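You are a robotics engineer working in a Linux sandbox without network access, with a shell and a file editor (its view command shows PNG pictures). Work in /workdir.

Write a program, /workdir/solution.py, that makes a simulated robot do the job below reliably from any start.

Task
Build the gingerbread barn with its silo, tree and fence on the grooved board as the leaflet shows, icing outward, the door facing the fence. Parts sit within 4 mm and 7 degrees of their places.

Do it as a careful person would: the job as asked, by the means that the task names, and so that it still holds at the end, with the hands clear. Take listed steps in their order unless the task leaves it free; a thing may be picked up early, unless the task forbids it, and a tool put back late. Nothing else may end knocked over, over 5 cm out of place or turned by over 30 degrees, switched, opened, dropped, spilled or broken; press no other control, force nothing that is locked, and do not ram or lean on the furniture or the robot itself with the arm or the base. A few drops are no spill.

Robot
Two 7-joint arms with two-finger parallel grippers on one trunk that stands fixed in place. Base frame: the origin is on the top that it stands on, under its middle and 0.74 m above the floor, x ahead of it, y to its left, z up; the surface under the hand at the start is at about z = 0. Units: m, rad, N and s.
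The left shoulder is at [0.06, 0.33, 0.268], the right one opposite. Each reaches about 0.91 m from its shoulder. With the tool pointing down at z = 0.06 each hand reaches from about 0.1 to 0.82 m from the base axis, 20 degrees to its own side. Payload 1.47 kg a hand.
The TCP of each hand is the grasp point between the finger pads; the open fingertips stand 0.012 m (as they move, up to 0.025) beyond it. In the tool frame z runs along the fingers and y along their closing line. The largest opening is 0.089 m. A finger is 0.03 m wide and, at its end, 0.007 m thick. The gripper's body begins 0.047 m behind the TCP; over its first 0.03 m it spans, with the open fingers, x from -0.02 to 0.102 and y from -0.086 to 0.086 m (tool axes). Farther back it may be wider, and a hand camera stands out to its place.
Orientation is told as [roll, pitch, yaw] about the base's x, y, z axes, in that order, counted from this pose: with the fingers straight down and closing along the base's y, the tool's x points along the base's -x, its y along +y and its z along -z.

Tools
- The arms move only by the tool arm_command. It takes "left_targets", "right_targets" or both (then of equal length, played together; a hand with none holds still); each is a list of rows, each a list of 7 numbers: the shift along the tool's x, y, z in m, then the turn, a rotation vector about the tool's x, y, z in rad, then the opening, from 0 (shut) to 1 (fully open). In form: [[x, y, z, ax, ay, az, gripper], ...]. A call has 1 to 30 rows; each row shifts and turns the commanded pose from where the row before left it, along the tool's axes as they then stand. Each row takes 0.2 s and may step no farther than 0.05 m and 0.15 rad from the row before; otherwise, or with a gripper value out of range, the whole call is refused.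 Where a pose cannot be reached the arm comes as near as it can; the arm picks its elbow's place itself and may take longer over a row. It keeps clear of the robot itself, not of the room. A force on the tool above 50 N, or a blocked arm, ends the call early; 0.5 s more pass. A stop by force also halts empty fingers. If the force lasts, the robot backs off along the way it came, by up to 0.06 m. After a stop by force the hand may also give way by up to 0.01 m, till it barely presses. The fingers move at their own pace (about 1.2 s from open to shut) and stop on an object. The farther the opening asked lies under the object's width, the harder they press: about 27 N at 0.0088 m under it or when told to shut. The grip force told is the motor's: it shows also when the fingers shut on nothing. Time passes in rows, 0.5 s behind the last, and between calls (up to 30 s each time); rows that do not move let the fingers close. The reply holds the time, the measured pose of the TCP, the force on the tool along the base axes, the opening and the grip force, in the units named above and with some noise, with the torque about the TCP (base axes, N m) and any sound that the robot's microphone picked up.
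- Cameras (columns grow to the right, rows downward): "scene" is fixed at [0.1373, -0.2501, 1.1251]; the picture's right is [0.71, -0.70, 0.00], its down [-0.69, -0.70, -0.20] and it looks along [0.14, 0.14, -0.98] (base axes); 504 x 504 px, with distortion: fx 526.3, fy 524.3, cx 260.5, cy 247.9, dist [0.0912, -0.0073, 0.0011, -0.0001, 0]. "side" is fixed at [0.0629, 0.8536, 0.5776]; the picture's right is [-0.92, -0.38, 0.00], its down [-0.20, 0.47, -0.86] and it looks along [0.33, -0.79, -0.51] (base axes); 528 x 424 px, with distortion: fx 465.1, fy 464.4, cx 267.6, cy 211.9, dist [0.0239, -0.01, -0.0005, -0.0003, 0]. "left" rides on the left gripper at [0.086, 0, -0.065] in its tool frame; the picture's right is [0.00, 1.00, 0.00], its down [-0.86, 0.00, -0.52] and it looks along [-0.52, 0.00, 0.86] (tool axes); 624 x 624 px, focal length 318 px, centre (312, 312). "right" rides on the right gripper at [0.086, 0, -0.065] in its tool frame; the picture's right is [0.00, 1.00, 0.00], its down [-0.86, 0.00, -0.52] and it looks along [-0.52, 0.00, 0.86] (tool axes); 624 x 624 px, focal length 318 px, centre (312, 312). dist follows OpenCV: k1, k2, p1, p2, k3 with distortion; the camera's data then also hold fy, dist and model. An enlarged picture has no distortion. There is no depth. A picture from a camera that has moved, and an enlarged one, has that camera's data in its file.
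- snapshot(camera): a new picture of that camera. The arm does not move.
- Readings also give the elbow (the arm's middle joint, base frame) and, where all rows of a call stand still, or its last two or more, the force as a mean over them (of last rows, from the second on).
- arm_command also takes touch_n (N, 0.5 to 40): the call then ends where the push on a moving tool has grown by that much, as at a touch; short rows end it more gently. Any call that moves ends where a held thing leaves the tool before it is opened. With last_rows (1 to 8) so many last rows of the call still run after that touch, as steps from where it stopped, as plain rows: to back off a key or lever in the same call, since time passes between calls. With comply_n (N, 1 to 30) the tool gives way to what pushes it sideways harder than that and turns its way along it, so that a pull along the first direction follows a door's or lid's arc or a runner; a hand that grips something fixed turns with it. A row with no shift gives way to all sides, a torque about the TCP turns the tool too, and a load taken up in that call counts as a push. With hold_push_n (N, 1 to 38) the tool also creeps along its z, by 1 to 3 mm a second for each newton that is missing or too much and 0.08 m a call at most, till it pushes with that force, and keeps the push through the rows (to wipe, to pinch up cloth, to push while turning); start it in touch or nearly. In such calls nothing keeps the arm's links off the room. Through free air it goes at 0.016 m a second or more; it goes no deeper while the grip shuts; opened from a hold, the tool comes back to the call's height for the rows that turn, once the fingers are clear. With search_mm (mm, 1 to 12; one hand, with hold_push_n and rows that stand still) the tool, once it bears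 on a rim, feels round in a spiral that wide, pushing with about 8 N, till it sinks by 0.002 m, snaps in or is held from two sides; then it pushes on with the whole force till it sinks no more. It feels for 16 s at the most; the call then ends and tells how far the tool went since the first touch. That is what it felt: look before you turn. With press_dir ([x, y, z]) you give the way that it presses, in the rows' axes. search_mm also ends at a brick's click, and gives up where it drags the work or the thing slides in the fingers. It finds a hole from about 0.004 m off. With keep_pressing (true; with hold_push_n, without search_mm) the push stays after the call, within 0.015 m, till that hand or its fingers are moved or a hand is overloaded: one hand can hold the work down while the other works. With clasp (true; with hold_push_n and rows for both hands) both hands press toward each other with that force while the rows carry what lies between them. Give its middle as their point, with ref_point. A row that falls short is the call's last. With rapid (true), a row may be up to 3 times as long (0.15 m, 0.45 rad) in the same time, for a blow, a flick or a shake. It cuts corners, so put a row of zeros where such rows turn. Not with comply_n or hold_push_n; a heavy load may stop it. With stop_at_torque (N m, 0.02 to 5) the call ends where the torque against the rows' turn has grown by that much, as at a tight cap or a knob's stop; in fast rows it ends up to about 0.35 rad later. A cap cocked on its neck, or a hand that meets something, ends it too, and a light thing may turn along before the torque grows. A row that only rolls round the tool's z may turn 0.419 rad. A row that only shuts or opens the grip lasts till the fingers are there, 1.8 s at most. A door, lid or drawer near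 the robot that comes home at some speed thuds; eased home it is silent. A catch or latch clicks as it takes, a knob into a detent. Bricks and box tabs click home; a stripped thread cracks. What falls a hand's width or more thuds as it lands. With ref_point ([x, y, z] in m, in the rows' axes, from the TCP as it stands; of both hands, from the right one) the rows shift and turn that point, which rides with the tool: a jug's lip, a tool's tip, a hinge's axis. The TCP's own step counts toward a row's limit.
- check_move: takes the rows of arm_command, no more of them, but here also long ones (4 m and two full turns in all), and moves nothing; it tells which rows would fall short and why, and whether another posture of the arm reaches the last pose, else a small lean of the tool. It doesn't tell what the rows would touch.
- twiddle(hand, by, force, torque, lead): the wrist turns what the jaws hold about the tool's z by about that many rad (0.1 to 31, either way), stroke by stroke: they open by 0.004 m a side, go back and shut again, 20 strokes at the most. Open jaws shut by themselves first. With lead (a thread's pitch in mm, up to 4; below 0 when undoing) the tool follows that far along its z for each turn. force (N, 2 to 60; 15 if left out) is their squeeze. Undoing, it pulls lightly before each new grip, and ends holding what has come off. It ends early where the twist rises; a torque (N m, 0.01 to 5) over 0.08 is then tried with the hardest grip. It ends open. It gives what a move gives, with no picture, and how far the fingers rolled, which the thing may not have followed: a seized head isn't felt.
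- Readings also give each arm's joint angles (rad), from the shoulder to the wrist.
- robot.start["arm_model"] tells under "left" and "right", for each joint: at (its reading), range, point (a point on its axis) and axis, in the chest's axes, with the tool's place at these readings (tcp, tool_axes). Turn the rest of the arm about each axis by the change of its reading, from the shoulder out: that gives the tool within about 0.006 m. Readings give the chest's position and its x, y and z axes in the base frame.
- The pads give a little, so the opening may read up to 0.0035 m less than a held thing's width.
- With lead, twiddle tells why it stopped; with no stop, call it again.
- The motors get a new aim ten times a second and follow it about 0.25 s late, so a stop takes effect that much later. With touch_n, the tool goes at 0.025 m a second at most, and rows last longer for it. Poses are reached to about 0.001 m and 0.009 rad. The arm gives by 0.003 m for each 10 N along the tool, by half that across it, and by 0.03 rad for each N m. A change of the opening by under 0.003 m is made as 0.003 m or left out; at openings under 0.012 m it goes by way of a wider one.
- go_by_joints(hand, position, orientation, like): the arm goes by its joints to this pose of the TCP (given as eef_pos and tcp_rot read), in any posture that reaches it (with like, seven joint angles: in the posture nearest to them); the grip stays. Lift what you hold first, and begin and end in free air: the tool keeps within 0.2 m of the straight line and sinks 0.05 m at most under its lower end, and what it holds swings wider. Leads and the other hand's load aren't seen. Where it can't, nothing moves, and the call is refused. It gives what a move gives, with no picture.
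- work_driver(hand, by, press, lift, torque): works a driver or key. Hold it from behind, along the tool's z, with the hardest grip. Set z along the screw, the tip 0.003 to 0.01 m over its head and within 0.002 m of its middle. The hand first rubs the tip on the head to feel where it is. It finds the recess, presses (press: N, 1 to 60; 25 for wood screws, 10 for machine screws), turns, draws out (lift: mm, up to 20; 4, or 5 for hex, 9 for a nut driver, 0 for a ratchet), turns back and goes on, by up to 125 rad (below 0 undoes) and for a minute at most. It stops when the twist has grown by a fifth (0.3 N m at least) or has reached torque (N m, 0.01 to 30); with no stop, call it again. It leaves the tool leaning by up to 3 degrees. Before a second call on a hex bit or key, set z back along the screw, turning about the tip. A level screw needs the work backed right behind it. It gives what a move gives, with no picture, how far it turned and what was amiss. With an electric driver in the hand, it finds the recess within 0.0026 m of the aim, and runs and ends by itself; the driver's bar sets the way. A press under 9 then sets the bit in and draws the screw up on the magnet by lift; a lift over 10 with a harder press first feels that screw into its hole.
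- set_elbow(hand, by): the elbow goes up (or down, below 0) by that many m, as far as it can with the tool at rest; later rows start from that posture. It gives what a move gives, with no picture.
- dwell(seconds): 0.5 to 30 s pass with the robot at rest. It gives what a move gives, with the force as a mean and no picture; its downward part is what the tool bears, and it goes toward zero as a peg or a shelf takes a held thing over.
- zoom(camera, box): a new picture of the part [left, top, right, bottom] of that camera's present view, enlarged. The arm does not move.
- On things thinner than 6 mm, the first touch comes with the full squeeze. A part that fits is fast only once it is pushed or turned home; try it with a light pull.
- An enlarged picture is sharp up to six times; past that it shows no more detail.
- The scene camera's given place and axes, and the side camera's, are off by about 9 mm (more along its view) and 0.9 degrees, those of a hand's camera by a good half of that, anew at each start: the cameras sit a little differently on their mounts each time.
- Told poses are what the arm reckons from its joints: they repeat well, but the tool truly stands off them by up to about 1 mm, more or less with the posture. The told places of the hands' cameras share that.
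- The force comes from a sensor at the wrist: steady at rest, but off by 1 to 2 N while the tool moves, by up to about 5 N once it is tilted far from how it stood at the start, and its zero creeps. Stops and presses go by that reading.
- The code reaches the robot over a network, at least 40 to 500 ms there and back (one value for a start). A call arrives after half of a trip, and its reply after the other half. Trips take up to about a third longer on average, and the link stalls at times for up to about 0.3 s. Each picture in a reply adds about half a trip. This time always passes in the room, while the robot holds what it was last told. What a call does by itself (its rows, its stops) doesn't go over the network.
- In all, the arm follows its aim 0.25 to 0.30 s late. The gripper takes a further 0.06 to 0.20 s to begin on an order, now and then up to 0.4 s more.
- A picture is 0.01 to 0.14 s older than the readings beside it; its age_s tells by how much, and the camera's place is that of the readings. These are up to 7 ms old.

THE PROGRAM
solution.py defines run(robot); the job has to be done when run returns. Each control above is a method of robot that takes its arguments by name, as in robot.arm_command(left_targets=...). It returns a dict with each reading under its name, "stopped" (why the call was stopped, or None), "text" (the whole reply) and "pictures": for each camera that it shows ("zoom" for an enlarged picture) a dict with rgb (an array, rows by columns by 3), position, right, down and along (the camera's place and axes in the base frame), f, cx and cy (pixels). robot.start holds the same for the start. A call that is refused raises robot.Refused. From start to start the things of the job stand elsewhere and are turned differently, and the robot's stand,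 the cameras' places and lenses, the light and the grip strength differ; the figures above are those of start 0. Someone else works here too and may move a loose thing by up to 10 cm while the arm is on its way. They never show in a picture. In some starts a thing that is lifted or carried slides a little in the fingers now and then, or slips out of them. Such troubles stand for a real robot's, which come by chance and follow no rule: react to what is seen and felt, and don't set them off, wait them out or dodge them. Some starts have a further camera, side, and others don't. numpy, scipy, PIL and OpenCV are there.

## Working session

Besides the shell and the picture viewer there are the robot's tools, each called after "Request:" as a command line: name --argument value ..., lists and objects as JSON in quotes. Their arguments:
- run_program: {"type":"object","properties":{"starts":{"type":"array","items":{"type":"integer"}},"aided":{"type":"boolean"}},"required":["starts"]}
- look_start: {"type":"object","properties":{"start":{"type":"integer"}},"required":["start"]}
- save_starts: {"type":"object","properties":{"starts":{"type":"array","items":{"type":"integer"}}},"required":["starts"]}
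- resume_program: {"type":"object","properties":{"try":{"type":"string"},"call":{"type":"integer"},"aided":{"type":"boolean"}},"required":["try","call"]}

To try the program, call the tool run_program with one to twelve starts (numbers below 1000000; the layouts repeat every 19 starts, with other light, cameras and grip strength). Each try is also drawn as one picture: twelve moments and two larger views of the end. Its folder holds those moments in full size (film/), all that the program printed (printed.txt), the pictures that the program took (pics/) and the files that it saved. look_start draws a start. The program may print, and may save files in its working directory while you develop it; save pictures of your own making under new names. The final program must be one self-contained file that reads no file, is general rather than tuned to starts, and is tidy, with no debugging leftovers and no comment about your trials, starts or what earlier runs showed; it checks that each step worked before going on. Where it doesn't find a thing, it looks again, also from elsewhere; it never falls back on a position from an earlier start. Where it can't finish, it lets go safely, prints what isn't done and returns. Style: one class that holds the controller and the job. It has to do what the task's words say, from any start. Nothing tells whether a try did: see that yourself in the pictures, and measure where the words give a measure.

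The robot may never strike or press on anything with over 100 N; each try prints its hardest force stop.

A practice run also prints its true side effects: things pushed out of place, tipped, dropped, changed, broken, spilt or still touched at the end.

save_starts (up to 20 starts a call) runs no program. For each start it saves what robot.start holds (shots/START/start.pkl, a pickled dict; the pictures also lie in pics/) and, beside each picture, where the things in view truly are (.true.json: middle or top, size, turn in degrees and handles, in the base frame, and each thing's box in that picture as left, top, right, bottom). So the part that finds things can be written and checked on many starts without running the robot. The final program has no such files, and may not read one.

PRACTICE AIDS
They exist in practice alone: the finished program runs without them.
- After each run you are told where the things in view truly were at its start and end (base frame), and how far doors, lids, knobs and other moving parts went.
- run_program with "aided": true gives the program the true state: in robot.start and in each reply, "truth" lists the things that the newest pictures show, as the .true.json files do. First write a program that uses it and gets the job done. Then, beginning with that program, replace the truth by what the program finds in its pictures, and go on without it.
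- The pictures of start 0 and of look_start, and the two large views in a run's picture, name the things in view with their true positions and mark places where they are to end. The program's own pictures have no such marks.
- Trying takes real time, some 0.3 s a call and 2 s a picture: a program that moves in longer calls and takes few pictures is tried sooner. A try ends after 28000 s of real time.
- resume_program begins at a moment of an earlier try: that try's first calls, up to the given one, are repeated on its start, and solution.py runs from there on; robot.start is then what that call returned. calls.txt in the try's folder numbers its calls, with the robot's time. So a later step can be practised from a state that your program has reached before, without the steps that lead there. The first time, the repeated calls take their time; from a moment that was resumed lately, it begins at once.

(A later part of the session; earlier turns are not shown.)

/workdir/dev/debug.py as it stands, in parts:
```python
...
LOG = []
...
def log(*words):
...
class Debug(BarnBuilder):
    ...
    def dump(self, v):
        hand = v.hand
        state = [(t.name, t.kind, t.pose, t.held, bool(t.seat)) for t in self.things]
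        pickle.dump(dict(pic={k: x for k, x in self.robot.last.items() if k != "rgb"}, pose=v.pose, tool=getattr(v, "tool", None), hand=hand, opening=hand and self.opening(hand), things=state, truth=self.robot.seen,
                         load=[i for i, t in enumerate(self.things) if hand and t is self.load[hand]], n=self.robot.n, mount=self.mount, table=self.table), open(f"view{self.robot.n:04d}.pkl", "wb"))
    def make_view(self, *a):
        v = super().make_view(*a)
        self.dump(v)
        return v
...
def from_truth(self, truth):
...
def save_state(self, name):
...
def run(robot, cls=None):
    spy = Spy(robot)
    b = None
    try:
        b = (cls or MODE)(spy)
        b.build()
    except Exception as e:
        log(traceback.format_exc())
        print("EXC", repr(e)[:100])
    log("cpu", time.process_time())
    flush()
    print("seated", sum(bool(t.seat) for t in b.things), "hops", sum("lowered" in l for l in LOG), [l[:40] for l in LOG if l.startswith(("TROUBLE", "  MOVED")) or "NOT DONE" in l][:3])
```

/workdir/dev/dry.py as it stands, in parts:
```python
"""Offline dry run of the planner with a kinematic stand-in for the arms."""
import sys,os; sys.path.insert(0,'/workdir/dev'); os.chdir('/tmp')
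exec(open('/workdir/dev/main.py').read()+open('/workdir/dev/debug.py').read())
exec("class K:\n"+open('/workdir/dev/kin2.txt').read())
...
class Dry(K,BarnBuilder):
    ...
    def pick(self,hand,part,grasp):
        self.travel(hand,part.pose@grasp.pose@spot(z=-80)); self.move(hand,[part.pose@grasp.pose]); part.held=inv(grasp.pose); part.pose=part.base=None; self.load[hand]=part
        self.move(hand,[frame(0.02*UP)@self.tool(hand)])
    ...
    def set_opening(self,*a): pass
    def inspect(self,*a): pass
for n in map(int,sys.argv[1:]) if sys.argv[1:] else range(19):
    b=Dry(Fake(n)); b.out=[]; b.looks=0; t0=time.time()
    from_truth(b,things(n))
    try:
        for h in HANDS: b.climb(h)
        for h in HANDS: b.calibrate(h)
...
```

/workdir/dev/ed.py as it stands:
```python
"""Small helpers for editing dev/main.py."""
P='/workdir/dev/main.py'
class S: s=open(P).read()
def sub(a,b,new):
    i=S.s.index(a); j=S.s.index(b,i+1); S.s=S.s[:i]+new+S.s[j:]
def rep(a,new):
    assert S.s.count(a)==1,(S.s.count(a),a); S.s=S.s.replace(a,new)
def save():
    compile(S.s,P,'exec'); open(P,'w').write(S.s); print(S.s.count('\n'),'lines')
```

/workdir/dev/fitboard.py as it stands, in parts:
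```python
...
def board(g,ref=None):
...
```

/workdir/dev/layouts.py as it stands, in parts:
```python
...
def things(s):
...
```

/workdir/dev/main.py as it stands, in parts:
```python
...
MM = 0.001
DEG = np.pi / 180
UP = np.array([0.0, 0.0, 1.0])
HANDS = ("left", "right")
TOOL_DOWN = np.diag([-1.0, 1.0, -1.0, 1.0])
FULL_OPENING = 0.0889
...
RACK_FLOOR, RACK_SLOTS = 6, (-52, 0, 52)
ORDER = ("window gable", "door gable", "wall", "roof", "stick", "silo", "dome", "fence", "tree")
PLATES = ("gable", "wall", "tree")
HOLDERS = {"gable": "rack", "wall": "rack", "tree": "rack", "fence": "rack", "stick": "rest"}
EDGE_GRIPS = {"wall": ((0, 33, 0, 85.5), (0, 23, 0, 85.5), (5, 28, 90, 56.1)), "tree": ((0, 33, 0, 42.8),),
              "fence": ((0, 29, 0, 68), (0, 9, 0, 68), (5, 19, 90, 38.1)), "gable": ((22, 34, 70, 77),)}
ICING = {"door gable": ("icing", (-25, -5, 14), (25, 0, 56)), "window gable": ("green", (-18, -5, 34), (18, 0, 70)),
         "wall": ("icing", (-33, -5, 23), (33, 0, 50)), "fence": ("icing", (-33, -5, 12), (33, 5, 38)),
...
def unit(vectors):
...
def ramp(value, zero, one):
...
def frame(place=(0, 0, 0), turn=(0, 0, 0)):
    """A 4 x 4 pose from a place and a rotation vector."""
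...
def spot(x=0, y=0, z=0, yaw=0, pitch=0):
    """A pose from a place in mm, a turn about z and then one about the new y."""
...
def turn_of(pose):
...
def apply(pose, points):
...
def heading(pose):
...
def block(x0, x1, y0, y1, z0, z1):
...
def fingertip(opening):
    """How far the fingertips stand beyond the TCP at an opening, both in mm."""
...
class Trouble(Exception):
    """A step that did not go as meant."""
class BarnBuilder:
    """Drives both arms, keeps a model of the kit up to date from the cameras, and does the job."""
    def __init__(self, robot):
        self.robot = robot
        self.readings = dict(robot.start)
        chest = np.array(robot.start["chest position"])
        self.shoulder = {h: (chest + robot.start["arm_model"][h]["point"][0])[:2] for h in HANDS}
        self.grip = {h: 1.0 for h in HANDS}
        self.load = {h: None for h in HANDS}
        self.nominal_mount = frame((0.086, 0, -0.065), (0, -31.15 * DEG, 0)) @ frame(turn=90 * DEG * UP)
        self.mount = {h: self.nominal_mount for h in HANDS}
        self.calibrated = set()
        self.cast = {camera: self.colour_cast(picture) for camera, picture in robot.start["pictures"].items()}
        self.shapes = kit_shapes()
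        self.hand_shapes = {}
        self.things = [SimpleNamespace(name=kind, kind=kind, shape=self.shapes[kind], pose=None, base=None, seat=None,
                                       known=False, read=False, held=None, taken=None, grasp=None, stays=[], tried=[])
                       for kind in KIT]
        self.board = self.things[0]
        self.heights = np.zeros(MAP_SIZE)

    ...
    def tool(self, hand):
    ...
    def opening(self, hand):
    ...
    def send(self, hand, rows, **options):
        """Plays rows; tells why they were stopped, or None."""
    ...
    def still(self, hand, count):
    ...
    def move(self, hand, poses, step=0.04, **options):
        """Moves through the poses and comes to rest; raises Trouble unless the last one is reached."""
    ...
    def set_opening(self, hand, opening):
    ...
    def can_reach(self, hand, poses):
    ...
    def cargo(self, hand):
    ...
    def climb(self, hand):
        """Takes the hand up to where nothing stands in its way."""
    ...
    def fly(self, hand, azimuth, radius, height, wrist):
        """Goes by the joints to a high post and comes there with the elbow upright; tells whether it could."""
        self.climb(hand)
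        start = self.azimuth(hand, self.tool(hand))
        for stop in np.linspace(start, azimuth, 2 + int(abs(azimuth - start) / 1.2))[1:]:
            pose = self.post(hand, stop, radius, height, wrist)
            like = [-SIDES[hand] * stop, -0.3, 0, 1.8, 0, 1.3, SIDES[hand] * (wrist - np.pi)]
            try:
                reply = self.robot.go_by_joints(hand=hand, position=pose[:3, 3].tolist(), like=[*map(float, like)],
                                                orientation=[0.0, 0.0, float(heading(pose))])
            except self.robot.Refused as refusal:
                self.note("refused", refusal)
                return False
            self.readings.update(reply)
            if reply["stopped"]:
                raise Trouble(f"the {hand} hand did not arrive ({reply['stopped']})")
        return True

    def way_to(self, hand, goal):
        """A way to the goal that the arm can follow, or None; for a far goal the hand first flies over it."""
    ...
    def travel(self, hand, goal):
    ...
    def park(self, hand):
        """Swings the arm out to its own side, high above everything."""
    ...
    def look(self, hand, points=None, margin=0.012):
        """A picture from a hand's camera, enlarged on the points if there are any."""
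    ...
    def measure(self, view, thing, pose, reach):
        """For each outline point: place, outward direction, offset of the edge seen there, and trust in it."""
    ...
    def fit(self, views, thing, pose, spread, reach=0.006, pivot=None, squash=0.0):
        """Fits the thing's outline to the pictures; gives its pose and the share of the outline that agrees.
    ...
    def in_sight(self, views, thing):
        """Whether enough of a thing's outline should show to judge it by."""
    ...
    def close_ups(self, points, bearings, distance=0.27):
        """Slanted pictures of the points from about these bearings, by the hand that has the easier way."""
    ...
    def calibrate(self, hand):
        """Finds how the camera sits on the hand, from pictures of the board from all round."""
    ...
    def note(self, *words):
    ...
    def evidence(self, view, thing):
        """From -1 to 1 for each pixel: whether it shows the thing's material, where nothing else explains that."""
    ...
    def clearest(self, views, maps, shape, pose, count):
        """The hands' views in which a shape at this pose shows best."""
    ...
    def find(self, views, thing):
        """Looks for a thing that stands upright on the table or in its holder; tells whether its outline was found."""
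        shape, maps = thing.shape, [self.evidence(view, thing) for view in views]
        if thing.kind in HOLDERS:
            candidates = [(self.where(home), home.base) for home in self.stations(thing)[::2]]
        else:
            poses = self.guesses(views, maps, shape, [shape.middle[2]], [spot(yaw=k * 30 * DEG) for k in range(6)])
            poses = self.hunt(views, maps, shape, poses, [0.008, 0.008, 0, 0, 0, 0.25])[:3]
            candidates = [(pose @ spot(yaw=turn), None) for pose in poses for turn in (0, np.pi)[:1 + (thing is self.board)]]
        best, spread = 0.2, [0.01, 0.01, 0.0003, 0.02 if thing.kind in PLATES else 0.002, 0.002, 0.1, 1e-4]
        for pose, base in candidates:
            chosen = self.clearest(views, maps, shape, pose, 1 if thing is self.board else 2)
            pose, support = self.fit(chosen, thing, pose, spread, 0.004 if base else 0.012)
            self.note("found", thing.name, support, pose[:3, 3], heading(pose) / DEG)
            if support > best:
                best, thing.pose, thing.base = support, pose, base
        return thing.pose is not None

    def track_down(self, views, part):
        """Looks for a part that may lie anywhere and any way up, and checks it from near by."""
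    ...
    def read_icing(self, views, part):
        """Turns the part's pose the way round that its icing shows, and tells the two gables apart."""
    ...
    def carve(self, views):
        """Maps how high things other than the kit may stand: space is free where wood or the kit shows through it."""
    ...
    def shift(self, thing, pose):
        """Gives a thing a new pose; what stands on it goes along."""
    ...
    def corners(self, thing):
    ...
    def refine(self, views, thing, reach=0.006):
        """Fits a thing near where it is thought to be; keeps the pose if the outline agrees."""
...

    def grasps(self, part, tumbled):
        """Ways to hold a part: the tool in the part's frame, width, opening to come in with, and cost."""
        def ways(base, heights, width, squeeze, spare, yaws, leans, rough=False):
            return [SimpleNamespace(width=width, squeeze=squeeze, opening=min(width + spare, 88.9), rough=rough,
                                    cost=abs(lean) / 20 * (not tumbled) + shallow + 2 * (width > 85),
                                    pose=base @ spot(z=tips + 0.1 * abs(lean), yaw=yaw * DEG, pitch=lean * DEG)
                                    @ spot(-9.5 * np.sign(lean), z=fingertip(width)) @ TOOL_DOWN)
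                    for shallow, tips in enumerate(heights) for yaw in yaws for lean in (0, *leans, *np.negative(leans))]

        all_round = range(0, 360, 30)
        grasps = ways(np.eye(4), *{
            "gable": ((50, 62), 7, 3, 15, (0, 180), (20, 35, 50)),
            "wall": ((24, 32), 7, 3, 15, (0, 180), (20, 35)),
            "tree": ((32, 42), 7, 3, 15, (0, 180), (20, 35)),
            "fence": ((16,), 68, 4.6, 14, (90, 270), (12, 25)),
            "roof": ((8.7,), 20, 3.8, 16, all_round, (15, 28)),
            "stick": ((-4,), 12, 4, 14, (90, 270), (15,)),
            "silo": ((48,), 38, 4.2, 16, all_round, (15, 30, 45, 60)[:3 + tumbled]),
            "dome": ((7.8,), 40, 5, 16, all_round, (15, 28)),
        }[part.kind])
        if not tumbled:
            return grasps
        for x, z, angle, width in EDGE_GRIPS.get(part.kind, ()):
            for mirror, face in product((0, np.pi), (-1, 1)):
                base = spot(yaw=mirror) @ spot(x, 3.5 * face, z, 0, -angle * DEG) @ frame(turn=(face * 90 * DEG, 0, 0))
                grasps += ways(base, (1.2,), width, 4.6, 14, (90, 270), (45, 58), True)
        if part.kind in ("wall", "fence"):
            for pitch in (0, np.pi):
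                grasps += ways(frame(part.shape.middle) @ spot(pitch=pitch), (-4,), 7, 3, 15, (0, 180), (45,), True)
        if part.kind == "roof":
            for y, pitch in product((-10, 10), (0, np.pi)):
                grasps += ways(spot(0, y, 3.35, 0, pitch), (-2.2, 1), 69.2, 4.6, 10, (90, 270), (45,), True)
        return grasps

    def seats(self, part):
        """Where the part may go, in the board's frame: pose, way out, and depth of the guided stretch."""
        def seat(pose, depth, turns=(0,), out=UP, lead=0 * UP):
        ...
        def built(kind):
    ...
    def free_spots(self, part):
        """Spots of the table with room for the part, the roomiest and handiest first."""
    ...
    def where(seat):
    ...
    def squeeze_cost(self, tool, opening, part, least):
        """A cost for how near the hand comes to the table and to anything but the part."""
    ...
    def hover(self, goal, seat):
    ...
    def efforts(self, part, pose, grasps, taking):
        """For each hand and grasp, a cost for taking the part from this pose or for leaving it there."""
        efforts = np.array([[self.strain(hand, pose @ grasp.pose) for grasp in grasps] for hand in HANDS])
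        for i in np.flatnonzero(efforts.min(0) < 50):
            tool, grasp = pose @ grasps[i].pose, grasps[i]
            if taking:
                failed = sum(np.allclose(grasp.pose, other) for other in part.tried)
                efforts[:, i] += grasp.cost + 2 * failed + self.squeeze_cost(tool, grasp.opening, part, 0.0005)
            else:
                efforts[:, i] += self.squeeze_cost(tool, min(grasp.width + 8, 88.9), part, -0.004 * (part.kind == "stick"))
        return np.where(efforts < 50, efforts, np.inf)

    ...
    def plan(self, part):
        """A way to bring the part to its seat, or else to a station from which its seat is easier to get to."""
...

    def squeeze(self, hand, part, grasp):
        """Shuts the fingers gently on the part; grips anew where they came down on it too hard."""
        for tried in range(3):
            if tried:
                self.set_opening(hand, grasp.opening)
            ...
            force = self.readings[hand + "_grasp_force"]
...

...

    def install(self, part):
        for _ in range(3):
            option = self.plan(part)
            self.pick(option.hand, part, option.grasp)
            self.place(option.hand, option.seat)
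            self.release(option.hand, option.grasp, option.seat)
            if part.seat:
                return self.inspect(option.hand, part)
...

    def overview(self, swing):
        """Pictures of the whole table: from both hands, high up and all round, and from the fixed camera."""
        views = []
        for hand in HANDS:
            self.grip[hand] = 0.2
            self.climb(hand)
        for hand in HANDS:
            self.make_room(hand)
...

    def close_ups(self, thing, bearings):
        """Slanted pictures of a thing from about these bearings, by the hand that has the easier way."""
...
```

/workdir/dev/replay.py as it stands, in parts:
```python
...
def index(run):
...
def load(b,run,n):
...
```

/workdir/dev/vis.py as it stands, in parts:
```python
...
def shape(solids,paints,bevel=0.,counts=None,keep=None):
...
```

```bash
cd /workdir && python3 - <<'E'
import re,glob,numpy as np,collections
np.set_printoptions(precision=2,suppress=True,linewidth=200)
D=collections.defaultdict(list); H=collections.defaultdict(list); R=collections.defaultdict(list); L=collections.defaultdict(list)
for f in glob.glob('runs/030_*/log.txt')+glob.glob('runs/029_*/log.txt'):
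    for l in open(f):
        m=re.search(r'\] (inspect|in hand|refine) ([a-z ]+) ([-\d.e]+) \[(.*?)\] \[(.*?)\]',l)
        if m: {'inspect':D,'in hand':H,'refine':R}[m[1]][m[2].split()[-1]].append([float(m[3])]+[float(x) for x in (m[4]+' '+m[5]).split()])
        m=re.search(r'lowered ([a-z ]+) (\d+) (\w+) ([-\d.e]+)',l)
        if m and float(m[4])<3.5: L[m[1].split()[-1]].append((int(m[2]),m[3][0],round(float(m[4]),1)))
for n,X in (('inspect',D),('in hand',H),('refine',R)):
    print(n)
    for k,v in X.items():
        v=np.array(v); print(f'  {k:6s} n={len(v)} sup',np.percentile(v[:,0],[0,10,50]),'mean',v[:,1:].mean(0),'max',np.abs(v[:,1:]).max(0))
for k,v in L.items(): print(k,' '.join(f'{a}{b}{c}' for a,b,c in v))
E
```

```text
inspect
  gable  n=22 sup [0.8  0.9  0.97] mean [-0.16  0.35 -0.07  0.69 -0.35  0.53] max [1.37 1.92 0.31 9.06 1.86 9.93]
  wall   n=20 sup [0.91 0.95 1.  ] mean [ 0.03  0.07  0.   -1.88  0.06  0.73] max [ 0.77  0.81  0.04 14.89  1.24  7.16]
  roof   n=19 sup [0.   0.9  0.99] mean [-0.02 -0.21  0.15 -1.21  0.03 -3.16] max [0.58 1.71 0.67 9.6  2.89 7.62]
  stick  n=10 sup [0.   0.   0.98] mean [ 0.1   0.06  0.07  4.42 -0.01 -4.35] max [ 0.46  0.58  0.21 13.06  0.05  9.76]
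  silo   n=9 sup [0.63 0.63 0.69] mean [-0.06  0.02 -0.24 -1.33 -0.57  1.23] max [ 1.19  1.    0.42 10.45  1.41  4.68]
  dome   n=9 sup [0.92 0.93 0.97] mean [-0.02 -0.33  0.42  3.51  0.02  0.55] max [0.57 1.78 0.79 7.87 0.45 2.51]
  fence  n=9 sup [0.91 0.92 0.96] mean [-0.2   0.03 -0.13 -0.01 -0.17  0.74] max [0.6  0.45 0.29 4.1  0.51 6.28]
  tree   n=9 sup [0.95 0.95 0.97] mean [-0.04  0.53  0.14  5.03  0.3  -1.35] max [ 1.45  1.68  0.24  9.84  2.34 34.54]
in hand
  gable  n=90 sup [0.59 0.73 0.89] mean [ 0.   -0.15  0.    0.58  0.   -0.05] max [0.   1.64 0.   6.23 0.   6.91]
  wall   n=52 sup [0.72 0.81 0.92] mean [ 0.    0.    0.   -0.32  0.    0.27] max [0.   1.4  0.   6.18 0.   3.35]
  roof   n=42 sup [0.75 0.81 0.96] mean [-0.32  0.05 -0.22  1.7  -5.44  2.94] max [ 1.33  0.95  0.94 17.9  31.32 37.72]
  stick  n=24 sup [0.32 0.56 0.82] mean [-0.02  0.18  0.01 -0.29 -2.65 -0.76] max [ 0.34  0.73  0.68  1.3  16.18  7.03]
  silo   n=49 sup [0.66 0.7  0.79] mean [-0.65  0.04 -0.09 -0.36 -6.26  0.19] max [ 2.16  0.99  0.34  5.92 23.74  2.07]
  dome   n=28 sup [0.62 0.68 0.76] mean [-0.19 -0.21  0.1   0.32 -2.8   0.  ] max [ 1.3   1.05  1.4   2.27 25.58  2.1 ]
  fence  n=35 sup [0.67 0.76 0.82] mean [-0.2  -0.11 -0.02 -0.14 -1.68  0.19] max [ 0.66  0.86  0.61  2.56 15.07  3.57]
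  tree   n=33 sup [0.77 0.81 0.87] mean [ 0.   -0.15  0.    0.63  0.    0.56] max [0.   0.88 0.   3.07 0.   3.86]
refine
  gable  n=23 sup [0.93 0.95 0.99] mean [ 0.21 -0.12  0.29 -0.77 -1.04  1.18] max [0.92 1.08 0.93 5.06 8.18 9.22]
  board  n=215 sup [0.41 0.54 0.72] mean [ 0.03  0.04  0.   -0.43 -0.1   0.07] max [1.92 2.94 1.02 5.5  4.67 7.62]
  wall   n=21 sup [0.97 0.97 0.99] mean [ 0.11 -0.05  0.23 -0.58  0.13  1.17] max [ 1.23  1.05  0.61  3.65 11.99 10.05]
  roof   n=21 sup [0.05 0.95 0.99] mean [ 0.31  0.03  0.18 -0.35  0.13  5.31] max [  5.12   3.7    0.54   2.94   1.52 106.72]
  stick  n=10 sup [0.88 0.88 0.9 ] mean [ 0.28 -0.57  0.1  -0.08  0.01  0.6 ] max [2.01 1.02 0.2  0.38 0.09 7.42]
  silo   n=10 sup [0.49 0.68 0.74] mean [-0.09 -0.37 -0.14 -0.09  0.06  7.83] max [  0.95   1.2    0.31   1.05   1.14 195.14]
  dome   n=9 sup [0.8  0.81 0.86] mean [ 0.16 -0.12  0.11 -0.01  0.01  5.07] max [ 1.5   0.97  0.2   0.07  0.07 20.08]
  fence  n=10 sup [0.99 1.   1.  ] mean [ 0.06  0.06 -0.01 -0.03 -0.02 -0.22] max [1.06 1.19 0.26 0.09 0.14 7.81]
  tree   n=9 sup [0.88 0.9  0.95] mean [ 0.18 -0.27 -0.07 -1.12 -2.72 -0.1 ] max [ 1.01  1.79  0.48  3.94  8.62 24.19]
  rack   n=1 sup [0.72 0.72 0.72] mean [ 0.75  0.09  0.32 -0.49 -0.39  7.46] max [0.75 0.09 0.32 0.49 0.39 7.46]
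gable 0T-0.0 0T-0.1 0T0.6 0T0.5 2T0.8 0T0.4 0T0.1 0T-0.3 0T0.0 0T1.1 0T0.1 0T0.4 0T0.0 3T2.0 0T0.7 1T0.2 0T2.7 1T1.0 0T0.0 0T0.4 2T2.8 0T0.5
wall 0T0.0 0T0.8 1T-0.3 0T-0.2 0T1.0 0T0.3 0T0.2 0T-0.5 0T0.4 0T-0.0 0T0.7 2T-0.3 0T0.1 0T0.5 0T0.8 0T0.1 0T-0.1 0T0.4 0T0.4 2T0.2
roof 0F-4.1 0T0.3 0F-4.5 0T0.2 0T-3.5 0T0.6 0T0.6 0T0.1 0T-0.3 0T-0.9 0T0.2 0T-0.1 0T0.1 0T0.3 0F-4.1 0T0.1 0T0.2 0T-0.3 0T0.6
stick 0T2.5 0T2.1 0T0.7 0T1.3 0T2.1 0T2.0 0T1.4 0T1.8 0T1.9 0T1.2
silo 4T0.1 2T-0.2 2T-0.4 5T1.1 0T0.2 2T0.2 7T0.2 0T-0.0 1T0.4
dome 0T0.1 0T-0.4 0T0.3 0T-0.8 0T-0.1 4T0.5 0T0.7 0T0.1 2T3.1
fence 1T0.4 0T0.2 0T0.1 0T0.6 0T0.4 0T0.3 0T0.8 0T0.2 0T0.5 8T-0.9
tree 0T-0.6 1T-0.3 1T0.2 3T-0.0 0T2.1 4T0.6 4T0.2 0T0.5 0T-0.2
```

```bash
cd /workdir/dev && cat > /tmp/e.py <<'E'
import sys; sys.path.insert(0,'/workdir/dev')
from ed import *
sub('''EDGE_GRIPS = ''','''ICING = {"door''','''EDGE_GRIPS = {"wall": ((0, 33, 0), (0, 23, 0), (5, 28, 90)), "fence": ((0, 29, 0), (0, 9, 0), (5, 19, 90)),
              "tree": ((0, 32, 0),), "gable": ((28, 32, 70),)}
''')
sub('''    def grasps(self''','''        all_round = range''','''    def grasps(self, part, tumbled):
        """Ways to hold a part: the tool in the part's frame, width, opening to come in with, and cost."""
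        def ways(base, heights, width, squeeze, spare, yaws, leans, rough=False):
            found = []
            for (shallow, height), yaw, lean in product(enumerate(heights), yaws, (0, *leans, *np.negative(leans))):
                tips = base @ spot(z=height + 0.1 * abs(lean), yaw=yaw * DEG, pitch=lean * DEG) @ spot(-9.5 * np.sign(lean))
                x, y, z = apply(inv(tips), part.shape.skin).T / MM
                between = y[(np.abs(x) < 15.5) & (z > 0)] if width is None else np.array([-width, width]) / 2
                span = np.ptp(between)
                found.append(SimpleNamespace(width=span, squeeze=squeeze, opening=min(span + spare, 88.9), rough=rough,
                                             cost=abs(lean) / 20 * (not tumbled) + shallow + 2 * (span > 80) + 99 * (span > 86),
                                             pose=tips @ spot(0, between.min() + span / 2, fingertip(span)) @ TOOL_DOWN))
            return found

''')
rep('''        for x, z, angle, width in EDGE_GRIPS''','''        for x, z, angle in EDGE_GRIPS''')
rep('''ways(base, (1.2,), width, 4.6''','''ways(base, (1.2,), None, 4.6''')
rep('''known=False, read=False, held=None, taken=None, grasp=None, stays=[], tried=[])''','''lost=False, read=False, held=None, taken=None, down=None, slide=0, grasp=None,
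                                       stays=[], tried=[])''')
rep('''        best, spread = 0.2, [''','''        best, spread = 0.5 if thing.lost and thing.kind in HOLDERS else 0.2, [''')
sub('''    def squeeze(self''','''    def overview(self''','''    def holding(self, hand):
        return self.readings[hand + "_grasp_force"] > 1.5

    def squeeze(self, hand, part, grasp):
        """Shuts the fingers gently on the part; grips anew where they came down on it too hard."""
        for tried in range(3):
            if tried:
                self.set_opening(hand, grasp.opening)
            self.set_opening(hand, grasp.width - grasp.squeeze + 0.2 * tried)
            self.note("gripped", part.name, self.opening(hand), self.readings[hand + "_grasp_force"])
            if self.readings[hand + "_grasp_force"] < 16:
                break
        if grasp.rough and self.readings[hand + "_grasp_force"] < 4:
            self.set_opening(hand, max(grasp.width - grasp.squeeze - 3.5, 0))
        if abs(self.opening(hand) - grasp.width) > 3 + 3 * grasp.rough or not self.holding(hand):
            self.set_opening(hand, grasp.opening)
            raise Trouble(f"the fingers missed the {part.name}")

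    def pick(self, hand, part, grasp):
        """Looks at the part from just above it, grips it and makes sure that it is held."""
        self.grip[hand] = grasp.opening * MM / FULL_OPENING
        back = fingertip(grasp.opening) + 45 - apply(inv(grasp.pose), part.shape.corners)[:, 2].min() / MM
        above, views, by_faces = part.pose @ grasp.pose @ spot(z=-back), [], grasp.width < 8
        part.lost = True
        part.tried.append(grasp.pose)
        self.travel(hand, above)
        for side in (-1, 1) if by_faces else ():
            aside = frame(0.03 * UP) @ above @ spot(-50, 110 * side)
            way = [frame(0.03 * UP) @ above, aside]
            if not views and self.squeeze_cost(aside, grasp.opening, part, 0.02) < 1 and self.can_reach(hand, way):
                self.move(hand, way)
                views.append(self.look(hand, self.corners(part)))
                self.move(hand, [way[0], above])
        if not self.refine(views + [self.look(hand, self.corners(part))], part):
            raise Trouble(f"the {part.name} is not where it was")
        take = part.pose @ grasp.pose
        self.move(hand, [take @ spot(z=35 - back)])
        self.send(hand, self.rows(hand, [take], 0.005) + self.still(hand, 2), touch_n=6)
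        if norm((inv(take) @ self.tool(hand))[:3, 3]) > 0.003:
            raise Trouble(f"the fingers do not get round the {part.name}")
        held = inv(self.tool(hand)) @ part.pose
        self.squeeze(hand, part, grasp)
        if by_faces:
            normal = inv(grasp.pose)[1, :3] @ held[:3, :3].T
            held = frame(turn=np.cross(normal, (0, 1, 0))) @ held
            held[1, 3] = inv(grasp.pose)[1, 3]
        part.held, part.taken, part.down, part.slide, part.grasp = held, held, -self.tool(hand)[2, :3] * (1, 0, 1), 0, grasp
        part.base, part.seat, part.pose, self.load[hand] = None, None, None, part
        self.move(hand, [frame(0.02 * UP) @ self.tool(hand)], 0.01)

    def look_at_load(self, hand, seat):
        """Measures how the part lies in the fingers and, in the same picture, where its seat is."""
        part, target = self.load[hand], self.where(seat)
        if not self.holding(hand):
            raise Trouble(f"the {part.name} slipped out")
        view = self.look(hand, np.vstack([apply(self.tool(hand), self.cargo(hand)), target[:3, 3]]), 0.01)
        by_faces = part.grasp.width < 8
        squash = 0 if by_faces or part.kind in ("stick", "dome") else min((self.opening(hand) + 0.3) / part.grasp.width - 1, 0)

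        def merit(slide):
            pose = view.tool @ np.diag([1, 1 + squash, 1, 1]) @ frame(slide * MM * part.down) @ part.taken
            _, _, offsets, trust = self.measure(view, part, pose, 0.0015)
            return (2 * trust * ramp(np.abs(offsets), 0.002, 0.0005) - 1).sum(), len(trust)

        merits = {slide: merit(slide) for slide in range(-6, 41)}
        best = max(merits, key=merits.get)
        self.note("slide", part.name, best, merits[best][0], merits[part.slide], squash)
        if abs(best - part.slide) > 2 and merits[best][0] > merits[part.slide][0] + 0.2 * merits[part.slide][1] + 5:
            part.slide = best
        guess, pivot = view.tool @ frame(part.slide * MM * part.down) @ part.taken, view.tool @ spot(z=12)
        if by_faces:
            spread, pivot = [1e-5, 2e-4, 1e-5, 0.003, 1e-5, 0.003, 0.1], view.tool @ spot(86, 0, -65)
        elif part.slide or part.grasp.rough:
            spread = [0.0015, 0.001, 0.0015, 0.03, 0.08, 0.03, 0.1]
        else:
            spread = [0.0004, 0.0007, 0.0004, 0.01, 0.01, 0.01, 0.1]
        pose, support = self.fit([view], part, guess, spread, 0.004 + 0.004 * (spread[0] > 0.001), pivot, squash)
        self.note("in hand", part.name, support, (pose[:3, 3] - guess[:3, 3]) @ view.tool[:3, :3],
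                  turn_of(pose @ inv(guess)) @ view.tool[:3, :3])
        part.pose = pose if support > 0.5 else guess
        part.held = inv(view.tool) @ part.pose
        if seat.base is not None:
            pose, support = self.fit([view], seat.base, seat.base.pose, [0.001, 0.001] + [1e-5] * 3 + [0.003, 1e-4],
                                     0.002, frame(target[:3, 3]))
            self.note("near seat", support, (pose @ seat.pose)[:3, 3] - target[:3, 3])
            if support > 0.4:
                self.shift(seat.base, pose)

    def hops(self, part, seat):
        """The sideways shifts, in the base frame, at which to try a seat one after the other."""
        line = np.array([0, 1, -1, 2, -2, 3, -3, 4, -4])[:, None] * MM
        if seat.base is not None and seat.base.kind == "rack":
            return line * seat.base.pose[:3, 1]
        if part.slide and part.grasp.width < 8:
            return 1.4 * line[:7] * self.where(seat)[:3, 0]
        grid = sorted(((i + j / 2, j * 0.87) for i in range(-3, 4) for j in range(-3, 4)),
                      key=lambda p: np.hypot(p[0], 1.2 * p[1]))[:19]
        return np.array(grid) * MM * (0.7 if part.kind == "silo" else 1.1) @ self.where(seat)[:3, :2].T

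    def place(self, hand, seat):
        """Lines the held part up over its seat and lowers it till it bears on the bottom."""
        part = self.load[hand]

        def over():
            return self.hover(self.where(seat) @ inv(part.held), seat)

        def level_goal(height, aside=0):
            """The tool as it is turned now, with the part's foot that high over the seat."""
            pose = self.tool(hand)
            foot = self.where(seat)[:3, 3] + aside + lead * (height > 0.0025)
            pose[:3, 3] += foot + height * out - (pose @ part.held)[:3, 3]
            return pose

        axes = (self.where(seat) @ inv(seat.pose))[:3, :3]
        out, lead = axes @ seat.out, axes @ seat.lead
        self.travel(hand, frame(0.025 * out) @ over())
        if seat.base is not None:
            views = [self.look(hand, self.corners(seat.base))]
            if not self.refine(views, seat.base, 0.004) and self.in_sight(views, seat.base) and not part.grasp.rough:
                self.note("doubt", seat.base.name)
                if self.fit(views, seat.base, seat.base.pose, [1e-3] * 7, 0.002)[1] < 0.25:
                    raise Trouble(f"the {seat.base.name} is not where it was")
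        self.look_at_load(hand, seat)
        self.move(hand, [frame(0.015 * out) @ over(), over()], 0.004, touch_n=5)
        for tried, aside in enumerate(self.hops(part, seat)):
            self.look_at_load(hand, seat)
            if norm(turn_of(over() @ inv(self.tool(hand))) * (0.3, 0.3, 1)) > 0.004:
                self.move(hand, [frame(0.006 * out) @ over() @ frame(turn=(0.03, 0, 0)), frame(0.006 * out) @ over(),
                                 over()])
                self.look_at_load(hand, seat)
            stops = [(seat.depth + 0.007, 0.003), (seat.depth + 0.002, 0.002), (seat.depth - 0.003, 0.0006)]
            stops += [(0.016, 0.003)] * (seat.depth > 0.03) + [(-0.009, 0.001)]
            rows, last = [], self.tool(hand)
            for height, step in stops:
                rows += self.rows(hand, [level_goal(height, aside)], step, start=last)
                last = level_goal(height, aside)
            stopped = self.send(hand, rows, touch_n=2)
            height = (self.tool(hand)[:3, 3] - level_goal(0)[:3, 3]) @ out
            self.note("lowered", part.name, tried, bool(stopped), height * 1000, aside,
                      (self.tool(hand)[:3, 3] - level_goal(0)[:3, 3]) @ self.where(seat)[:3, :3])
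            if stopped and (seat.base is None or height < min(0.005, seat.depth / 2 + 5e-4)):
                part.pose, part.base, part.lost = self.where(seat), seat.base, False
                part.seat = seat if seat.base is self.board else None
                return
            self.move(hand, [frame(out * (seat.depth + 0.014 - height)) @ self.tool(hand)])
        raise Trouble(f"the {part.name} does not go in")

    def release(self, hand, away=UP):
        self.set_opening(hand, self.load[hand].grasp.width + 8)
        self.load[hand] = None
        self.move(hand, [frame(away * 0.07) @ self.tool(hand)], 0.015)

    def set_down(self, hand):
        """Empties a hand after a setback: at a station if it can, else on a free spot of the table."""
        part = self.load[hand]
        part.pose = None
        if not self.holding(hand):
            self.load[hand] = None
            return
        self.move(hand, [frame(0.07 * UP) @ self.tool(hand)], 0.01)
        stations = self.stations(part, part.grasp.rough) if part.tried[-1] is not None else []
        part.tried.append(None)
        costs = [self.efforts(part, self.where(s), [part.grasp], False)[HANDS.index(hand), 0]
                 + norm(turn_of(self.where(s) @ inv(self.tool(hand) @ part.held))) for s in stations]
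        for cost, station in sorted(zip(costs, stations), key=lambda pair: pair[0])[:6]:
            if cost < 50 and self.way_to(hand, self.hover(self.where(station) @ inv(part.held), station)):
                self.place(hand, station)
                return self.release(hand)
        for place in self.free_spots(part):
            goal = frame(turn=heading(self.tool(hand)) * UP) @ TOOL_DOWN
            goal[:3, 3] = place[:3, 3] + (0.03 - apply(goal, self.cargo(hand))[:, 2].min()) * UP
            way = self.way_to(hand, goal)
            if way:
                self.move(hand, way)
                self.send(hand, self.rows(hand, [frame(-0.04 * UP) @ goal], 0.002), touch_n=2)
                return self.release(hand)
        raise Trouble(f"the {part.name} cannot be set down")

    def sits(self, part, seat):
        """Whether the part is well within what is allowed of this seat."""
        error = inv(self.where(seat)) @ part.pose
        axis = {"silo": 2, "dome": 2, "stick": 1}.get(part.kind)
        angle = norm(turn_of(error)) if axis is None else np.arccos(np.clip(error[axis, axis], -1, 1))
        return norm(apply(error, part.shape.middle) - part.shape.middle) < 0.0035 and angle < 6 * DEG

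    def inspect(self, views, part):
        """Measures a part in its seat, and gives it up for lost if it is not there."""
        if self.in_sight(views, part):
            give = 0.1 if part.kind in PLATES else 1e-4
            pose, support = self.fit(views, part, part.pose, [0.001, 0.001, 0.0005, 0.02, 0.005, 0.02, give], 0.004)
            error = inv(self.where(part.seat)) @ pose
            self.note("inspect", part.name, support, error[:3, 3], turn_of(error))
            part.pose = pose if support > 0.5 else part.pose
            if support < 0.3 or not self.sits(part, part.seat):
                part.seat, part.pose, part.base, part.lost = None, None, None, True
        return part.seat is not None

    def audit(self):
        """Looks at what is built from all round; tells whether every part still sits in its place."""
        views = self.close_ups(np.vstack([self.corners(t) for t in self.things if t.seat or t is self.board]),
                               heading(self.board.pose) + np.array([-100, 20, 140]) * DEG, 0.33)
        if not views:
            raise Trouble("the board cannot be looked at")
        self.refine(views, self.board, 0.003)
        roofed = any(t.seat for t in self.things if t.kind == "roof")
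        return all([self.inspect(views, t) for t in self.things if t.seat and not (roofed and t.kind in ("gable", "wall"))])

    def install(self, part):
        """Brings a part to its seat, by way of stations where it must."""
        for _ in range(7):
            if part.kind in ("gable", "wall", "fence") and not part.read and abs(part.pose[2, 1]) < 0.5:
                self.read_icing(self.close_ups(self.corners(part), heading(part.pose) + np.array([90, -90]) * DEG), part)
                if not part.read:
                    part.lost = True
                    raise Trouble(f"the icing of the {part.name} does not show")
            option = self.plan(part)
            self.pick(option.hand, part, option.grasp)
            self.place(option.hand, option.seat)
            self.release(option.hand, unit(self.hover(np.eye(4), option.seat)[:3, 3]))
            if part.seat:
                views = [self.look(option.hand, np.vstack([self.corners(part), apply(part.pose, [(0, 0, -0.02)])]), 0.02)]
                self.refine(views, self.board, 0.002)
                if not self.inspect(views, part):
                    raise Trouble(f"the {part.name} did not stay in its place")
                return
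        raise Trouble(f"the {part.name} does not get to its place")

''')
rep('''                failed = sum(np.allclose(grasp.pose, other) for other in part.tried)''','''                failed = sum(np.allclose(grasp.pose, other) for other in part.tried if other is not None)''')
rep('''            self.grip[hand] = 0.2
            self.climb(hand)
''','''            self.climb(hand)
            self.set_opening(hand, 18)
''')
S.s=S.s[:S.s.index('    def close_ups(self, thing')]+'''    def still_there(self, views, thing):
        maps = [self.evidence(view, thing) for view in views]
        chosen = self.clearest(views, maps, thing.shape, thing.pose, 2)
        support = self.fit(chosen, thing, thing.pose, [0.002, 0.002, 3e-4, 0.002, 0.002, 0.02, 1e-4], 0.004)[1]
        self.note("still there", thing.name, support)
        return support > (0.2 if thing.kind == "roof" else 0.35)

    def follow(self, views, holder):
        """Finds the board or a holder anew if it was moved; what stands on it goes along."""
        old = holder.pose
        if old is not None and not self.still_there(views, holder):
            holder.pose = None
            new = holder.pose if self.find(views, holder) else old
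            holder.pose = old
            self.shift(holder, new @ spot(yaw=np.pi * (holder is not self.board and new[:3, 0] @ old[:3, 0] < 0)))

    def seek(self, views, thing):
        """Looks for a thing whose place is not known; a part that has come to lie in a seat is left there."""
        upright = not thing.lost or thing.kind in HOLDERS
        thing.read, thing.stays, thing.name = False, [], thing.kind
        if upright and self.find(views, thing) or thing.kind in ORDER + PLATES and self.track_down(views, thing):
            thing.lost = False
            if thing is self.next_part():
                thing.seat = next((seat for seat in self.seats(thing) if self.sits(thing, seat)), None)
                thing.base = self.board if thing.seat else thing.base

    def survey(self):
        """Looks over the table, again from elsewhere if need be, till it is known where every thing of the kit is."""
        holders = [t for t in self.things if t.kind in HOLDERS.values()]
        parts = self.things[1 + len(holders):]
        for swing in (0, 14, -8):
            views = self.overview(swing)
            self.follow(views, self.board)
            if self.board.pose is None and not self.find(views, self.board):
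                continue
            for hand in sorted(set(HANDS) - self.calibrated):
                self.carve(views)
                self.calibrate(hand)
            for view in views[:-1]:
                view.pose = view.tool @ self.mount[view.hand]
            seen = self.fit(views[-1:], self.board, self.board.pose, [0.02, 0.02] + [1e-4] * 3 + [0.03, 1e-4], 0.025)[0]
            views[-1].pose = self.board.pose @ inv(seen) @ views[-1].pose
            for holder in holders:
                self.follow(views, holder)
                if holder.pose is None:
                    self.find(views, holder)
            if any(part.seat for part in parts):
                self.audit()
            for part in parts:
                if part.pose is not None and not part.seat and (part.lost or not self.still_there(views, part)):
                    part.pose, part.lost = None, True
            near = []
            if any(part.pose is None and HOLDERS.get(part.kind) == "rack" for part in parts):
                for rack in [t for t in holders if t.kind == "rack" and t.pose is not None]:
                    near += self.close_ups(apply(rack.pose, np.vstack(block(-50, 50, -65, 65, 0, 95)) * MM),
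                                           heading(rack.pose) + np.array([90, -90]) * DEG)
            for part in [part for part in parts if part.pose is None]:
                self.seek(views + near, part)
            for part in parts:
                if part.pose is not None and part.base and not part.read and part.kind in ("gable", "wall", "fence"):
                    self.read_icing(near, part)
            self.carve(views)
            if all(thing.pose is not None for thing in self.things):
                return
        raise Trouble("the " + ", ".join(t.name for t in self.things if t.pose is None) + " cannot be found")

    # ------------------------------------------------------------------ the job

    def pending(self):
        """The parts that are not in their places yet, in the leaflet's order."""
        return [t for name in ORDER for t in self.things if t.name == name and not t.seat]

    def next_part(self):
        return next(iter(self.pending()), None)

    def empty_hands(self):
        for hand in HANDS:
            if self.load[hand] is not None:
                self.set_down(hand)

    def build(self):
        for _ in range(SETBACKS):
            try:
                self.empty_hands()
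                self.survey()
                while self.pending():
                    self.install(self.next_part())
                if self.audit():
                    break
            except Trouble as trouble:
                print(f"Setback: {trouble}.")
                self.note("TROUBLE", trouble)
        self.empty_hands()
        for hand in HANDS:
            self.park(hand)
        missing = [part.name for part in self.pending()]
        print("Not done: " + ", ".join(missing) + "." if missing else "The barn is built.")


def run(robot):
    BarnBuilder(robot).build()
'''
rep('''ORDER = ("window gable", "door gable",''','''SETBACKS = 10
ORDER = ("gable", "window gable", "door gable",''')
rep("thing.kind in ORDER + PLATES and","thing.kind in ORDER and")
save()
E
python3 /tmp/e.py
python3 - <<'E'
s=open('/workdir/dev/debug.py').read()
s=s.replace(", table=self.table","")
s=s.replace("    def make_view(self, *a):","""    def install(self, part):
        save_state(self, part.name)
        super().install(part)
    def survey(self):
        if self.calibrated: save_state(self, "survey")
        super().survey()
    def make_view(self, *a):""")
s=s.replace('''[l[:40] for l in LOG if l.startswith(("TROUBLE", "  MOVED")) or "NOT DONE" in l][:3])''','''"slides", sorted({(l.split()[3], l.split()[-1]) for l in LOG if "SLID" in l}))''')
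s+='''
class Resumed(Debug):
    """Goes on from a state that an earlier run saved."""
    def __init__(self, robot):
        state = pickle.load(open(RESUME, "rb"))
        now = robot.start; robot.start = state.pop("start")
        super().__init__(robot)
        self.__dict__.update(state); self.readings.update(now)
        self.skip = "survey" not in RESUME
    def survey(self):
        if not self.skip: super().survey()
        self.skip = False
'''
open('/workdir/dev/debug.py','w').write(s)
s=open('/workdir/dev/main.py').read()
s=s.replace("            part.slide = best\n","            part.slide = best\n            self.note(\"SLID\", part.name, best)\n")
open('/workdir/dev/main.py','w').write(s)
s=open('/workdir/dev/dry.py').read()
s=s.replace("    def inspect(self,*a): pass","    def inspect(self,*a): return True\n    def refine(self,*a): return True")
s=s.replace("part.pose=part.base=None; self.load[hand]=part","part.pose=part.base=None; self.load[hand]=part; part.grasp=grasp")
s=s.replace("    from_truth(b,things(n))\n","    from_truth(b,things(n))\n    for t in b.things: t.read=True\n")
open('/workdir/dev/dry.py','w').write(s)
E
(python3 dry.py 0 1 2 3 4 5 6 7 8 9 > /tmp/a.txt 2>&1 & python3 dry.py 10 11 12 13 14 15 16 17 18 > /tmp/b.txt 2>&1; wait); cat /tmp/a.txt /tmp/b.txt | cut -c1-230
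```

```text
1419 lines
0 cal6 cal6 wind:r/0.4 door:l/0.1 wall:l/0.3 wall:l/1.5@20 roof:r/3.3@28 roof:r/3.4@15 stic:l/2.9 silo:r/0.0 dome:r/2.3 fenc:l/4.0@12 tree:l/2.4 (64 checks, 6s)
1 cal6 cal6 wind:r/0.5 door:l/0.3 wall:l/0.6 wall:r/2.1@20 roof:l/2.7@15 roof:r/4.6@28 stic:l/4.0 silo:r1/2.0@15 dome:r/5.3@28 fenc:l/3.9@12 tree:r/3.0 (63 checks, 5s)
2 cal6 cal6 wind:l2/9.2@50 door:l/2.7 wall:l1/2.9 wall:r/5.9@40 roof:r/2.1 roof:r/4.4@28 stic:l1/6.2 silo:l/7.0@15 silo:l/1.1 dome:r/4.1@15 fenc:r/3.8@12 tree:r/4.4@20 (105 checks, 12s)
3 cal6 cal6 wind:r/0.2 door:l/1.4 wall:r/3.1 wall:l/1.5@20 roof:l/2.4@15 roof:l/3.0@15 stic:l/3.0 silo:r/0.0 dome:r/2.3 fenc:l/7.2@25 tree:r/2.3 (63 checks, 6s)
4 cal6 cal6 wind:r/0.3 door:l/0.3 wall:l/0.6 wall:r/1.6@20 roof:l/2.1 roof:l/3.7@15 stic:l/3.0 silo:l/1.7@15 dome:l/4.4@15 fenc:l/3.1 tree:l/2.0 (61 checks, 6s)
5 cal6 cal6 wind:l/0.4 door:l/0.1 wall:l/0.3 wall:l/1.3@20 roof:l/2.4@15 roof:l/2.8@15 stic:l/3.0 silo:r/1.2@15 dome:r/2.2 fenc:l/3.4 tree:r/2.0 (63 checks, 6s)
6 cal6 cal6 wind:r/0.1 door:l/0.4 wall:l8/5.2@40 wall:r/1.5@20 roof:l/2.1 roof:r/4.4@28 stic:l/2.9 silo:r/1.5@15 dome:r/3.8@15 fenc:l/5.6@25 tree:r/2.4 (71 checks, 6s)
7 cal6 cal6 wind:r/0.1 door:l/1.9@20 wall:r/2.5 wall:r/1.4@20 roof:l/2.2 !!move base (41 checks, 1s)
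8 cal6 cal6 wind:l/0.3 door:l/0.4 wall:l/1.8 wall:r/1.4@20 roof:l/2.2 roof:r/5.5@28 stic:l/3.0 silo:l/1.1 dome:l/2.2 fenc:l/5.3@12 tree:l/2.1 (62 checks, 5s)
9 cal6 cal6 wind:r/0.6 door:l/2.6 wall:r/3.5 wall:l/1.5@20 roof:l/2.1 roof:r2/3.3@28 stic:l/3.2 silo:r/0.5 dome:r/2.7 fenc:l/8.1@25 tree:l/2.1 (69 checks, 5s)
[-1.48 -0.53 -0.    1.38 -0.    1.67 -2.94] [ 2.99 -0.04  0.    1.95  0.    1.83  2.82] [ 0.2  -0.23 -0.    1.64  0.    1.73  0.04]
10 cal6 cal6 wind:l/0.4 door:r/0.3 wall:r/1.1 wall:l/1.4@20 roof:l/2.2 roof:r/2.1 stic:l/3.0 silo:r/0.0 dome:r/2.2 fenc:r/3.8 tree:l/1.9 (62 checks, 6s)
11 cal6 cal6 wind:l/0.5 door:l/3.5@20 wall:l/3.6 !!move ik (31 checks, 1s)
12 cal6 cal6 wind:l/0.3 door:l/0.1 wall:l/0.3 wall:l/1.3@20 roof:r/2.3 roof:l/3.4 stic:l/3.1 silo:r/0.2 dome:l/2.2 fenc:l/4.1 tree:r/2.0 (66 checks, 6s)
13 cal6 cal6 wind:l/0.1 door:l/0.6 wall:l/3.2 wall:l/1.5@20 roof:l/2.4@15 roof:l/2.6@15 stic:l/3.0 silo:r/0.0 dome:l/2.2 fenc:l/6.3@25 tree:r/3.1 (69 checks, 6s)
14 cal6 cal6 wind:r/0.2 door:l/0.2 wall:l/3.2 !!move ik (29 checks, 1s)
15 cal6 cal6 wind:l/0.4 door:l/0.5 wall:l/0.3 wall:l/1.4@20 roof:l/2.1 roof:r1/2.1 stic:l/2.9 silo:r/0.0 dome:l/2.2 fenc:l/5.7 tree:r/1.9 (64 checks, 6s)
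16 cal6 cal6 wind:r/0.1 door:l/0.2 wall:l/0.2 wall:r/1.5@20 roof:l/2.3@15 roof:r/2.4@15 stic:l/3.0 silo:r/1.2@15 dome:r/2.3 fenc:l/3.2 tree:l/2.1 (65 checks, 6s)
17 cal6 cal6 wind:r/0.8 door:l/0.3 wall:r/1.9 wall:l/1.6@20 roof:l/2.2 roof:r5/2.7 stic:l/3.4 silo:r/0.0 dome:r/2.3 fenc:r/5.6@12 tree:r/2.1 (71 checks, 6s)
18 cal6 cal6 wind:l/0.5 door:l/0.1 wall:l/0.3 wall:r/1.5@20 roof:r5/4.3@28 roof:l/3.9 stic:l/2.9 silo:l/0.0 dome:l/2.6 fenc:l/4.7 tree:r/1.9 (67 checks, 6s)
[-1.47 -0.53 -0.    1.38 -0.    1.67 -2.5 ] [ 1.71 -0.04  0.    1.95  0.    1.83  2.53] [ 0.01 -0.21 -0.    1.62  0.    1.73  0.02]
```

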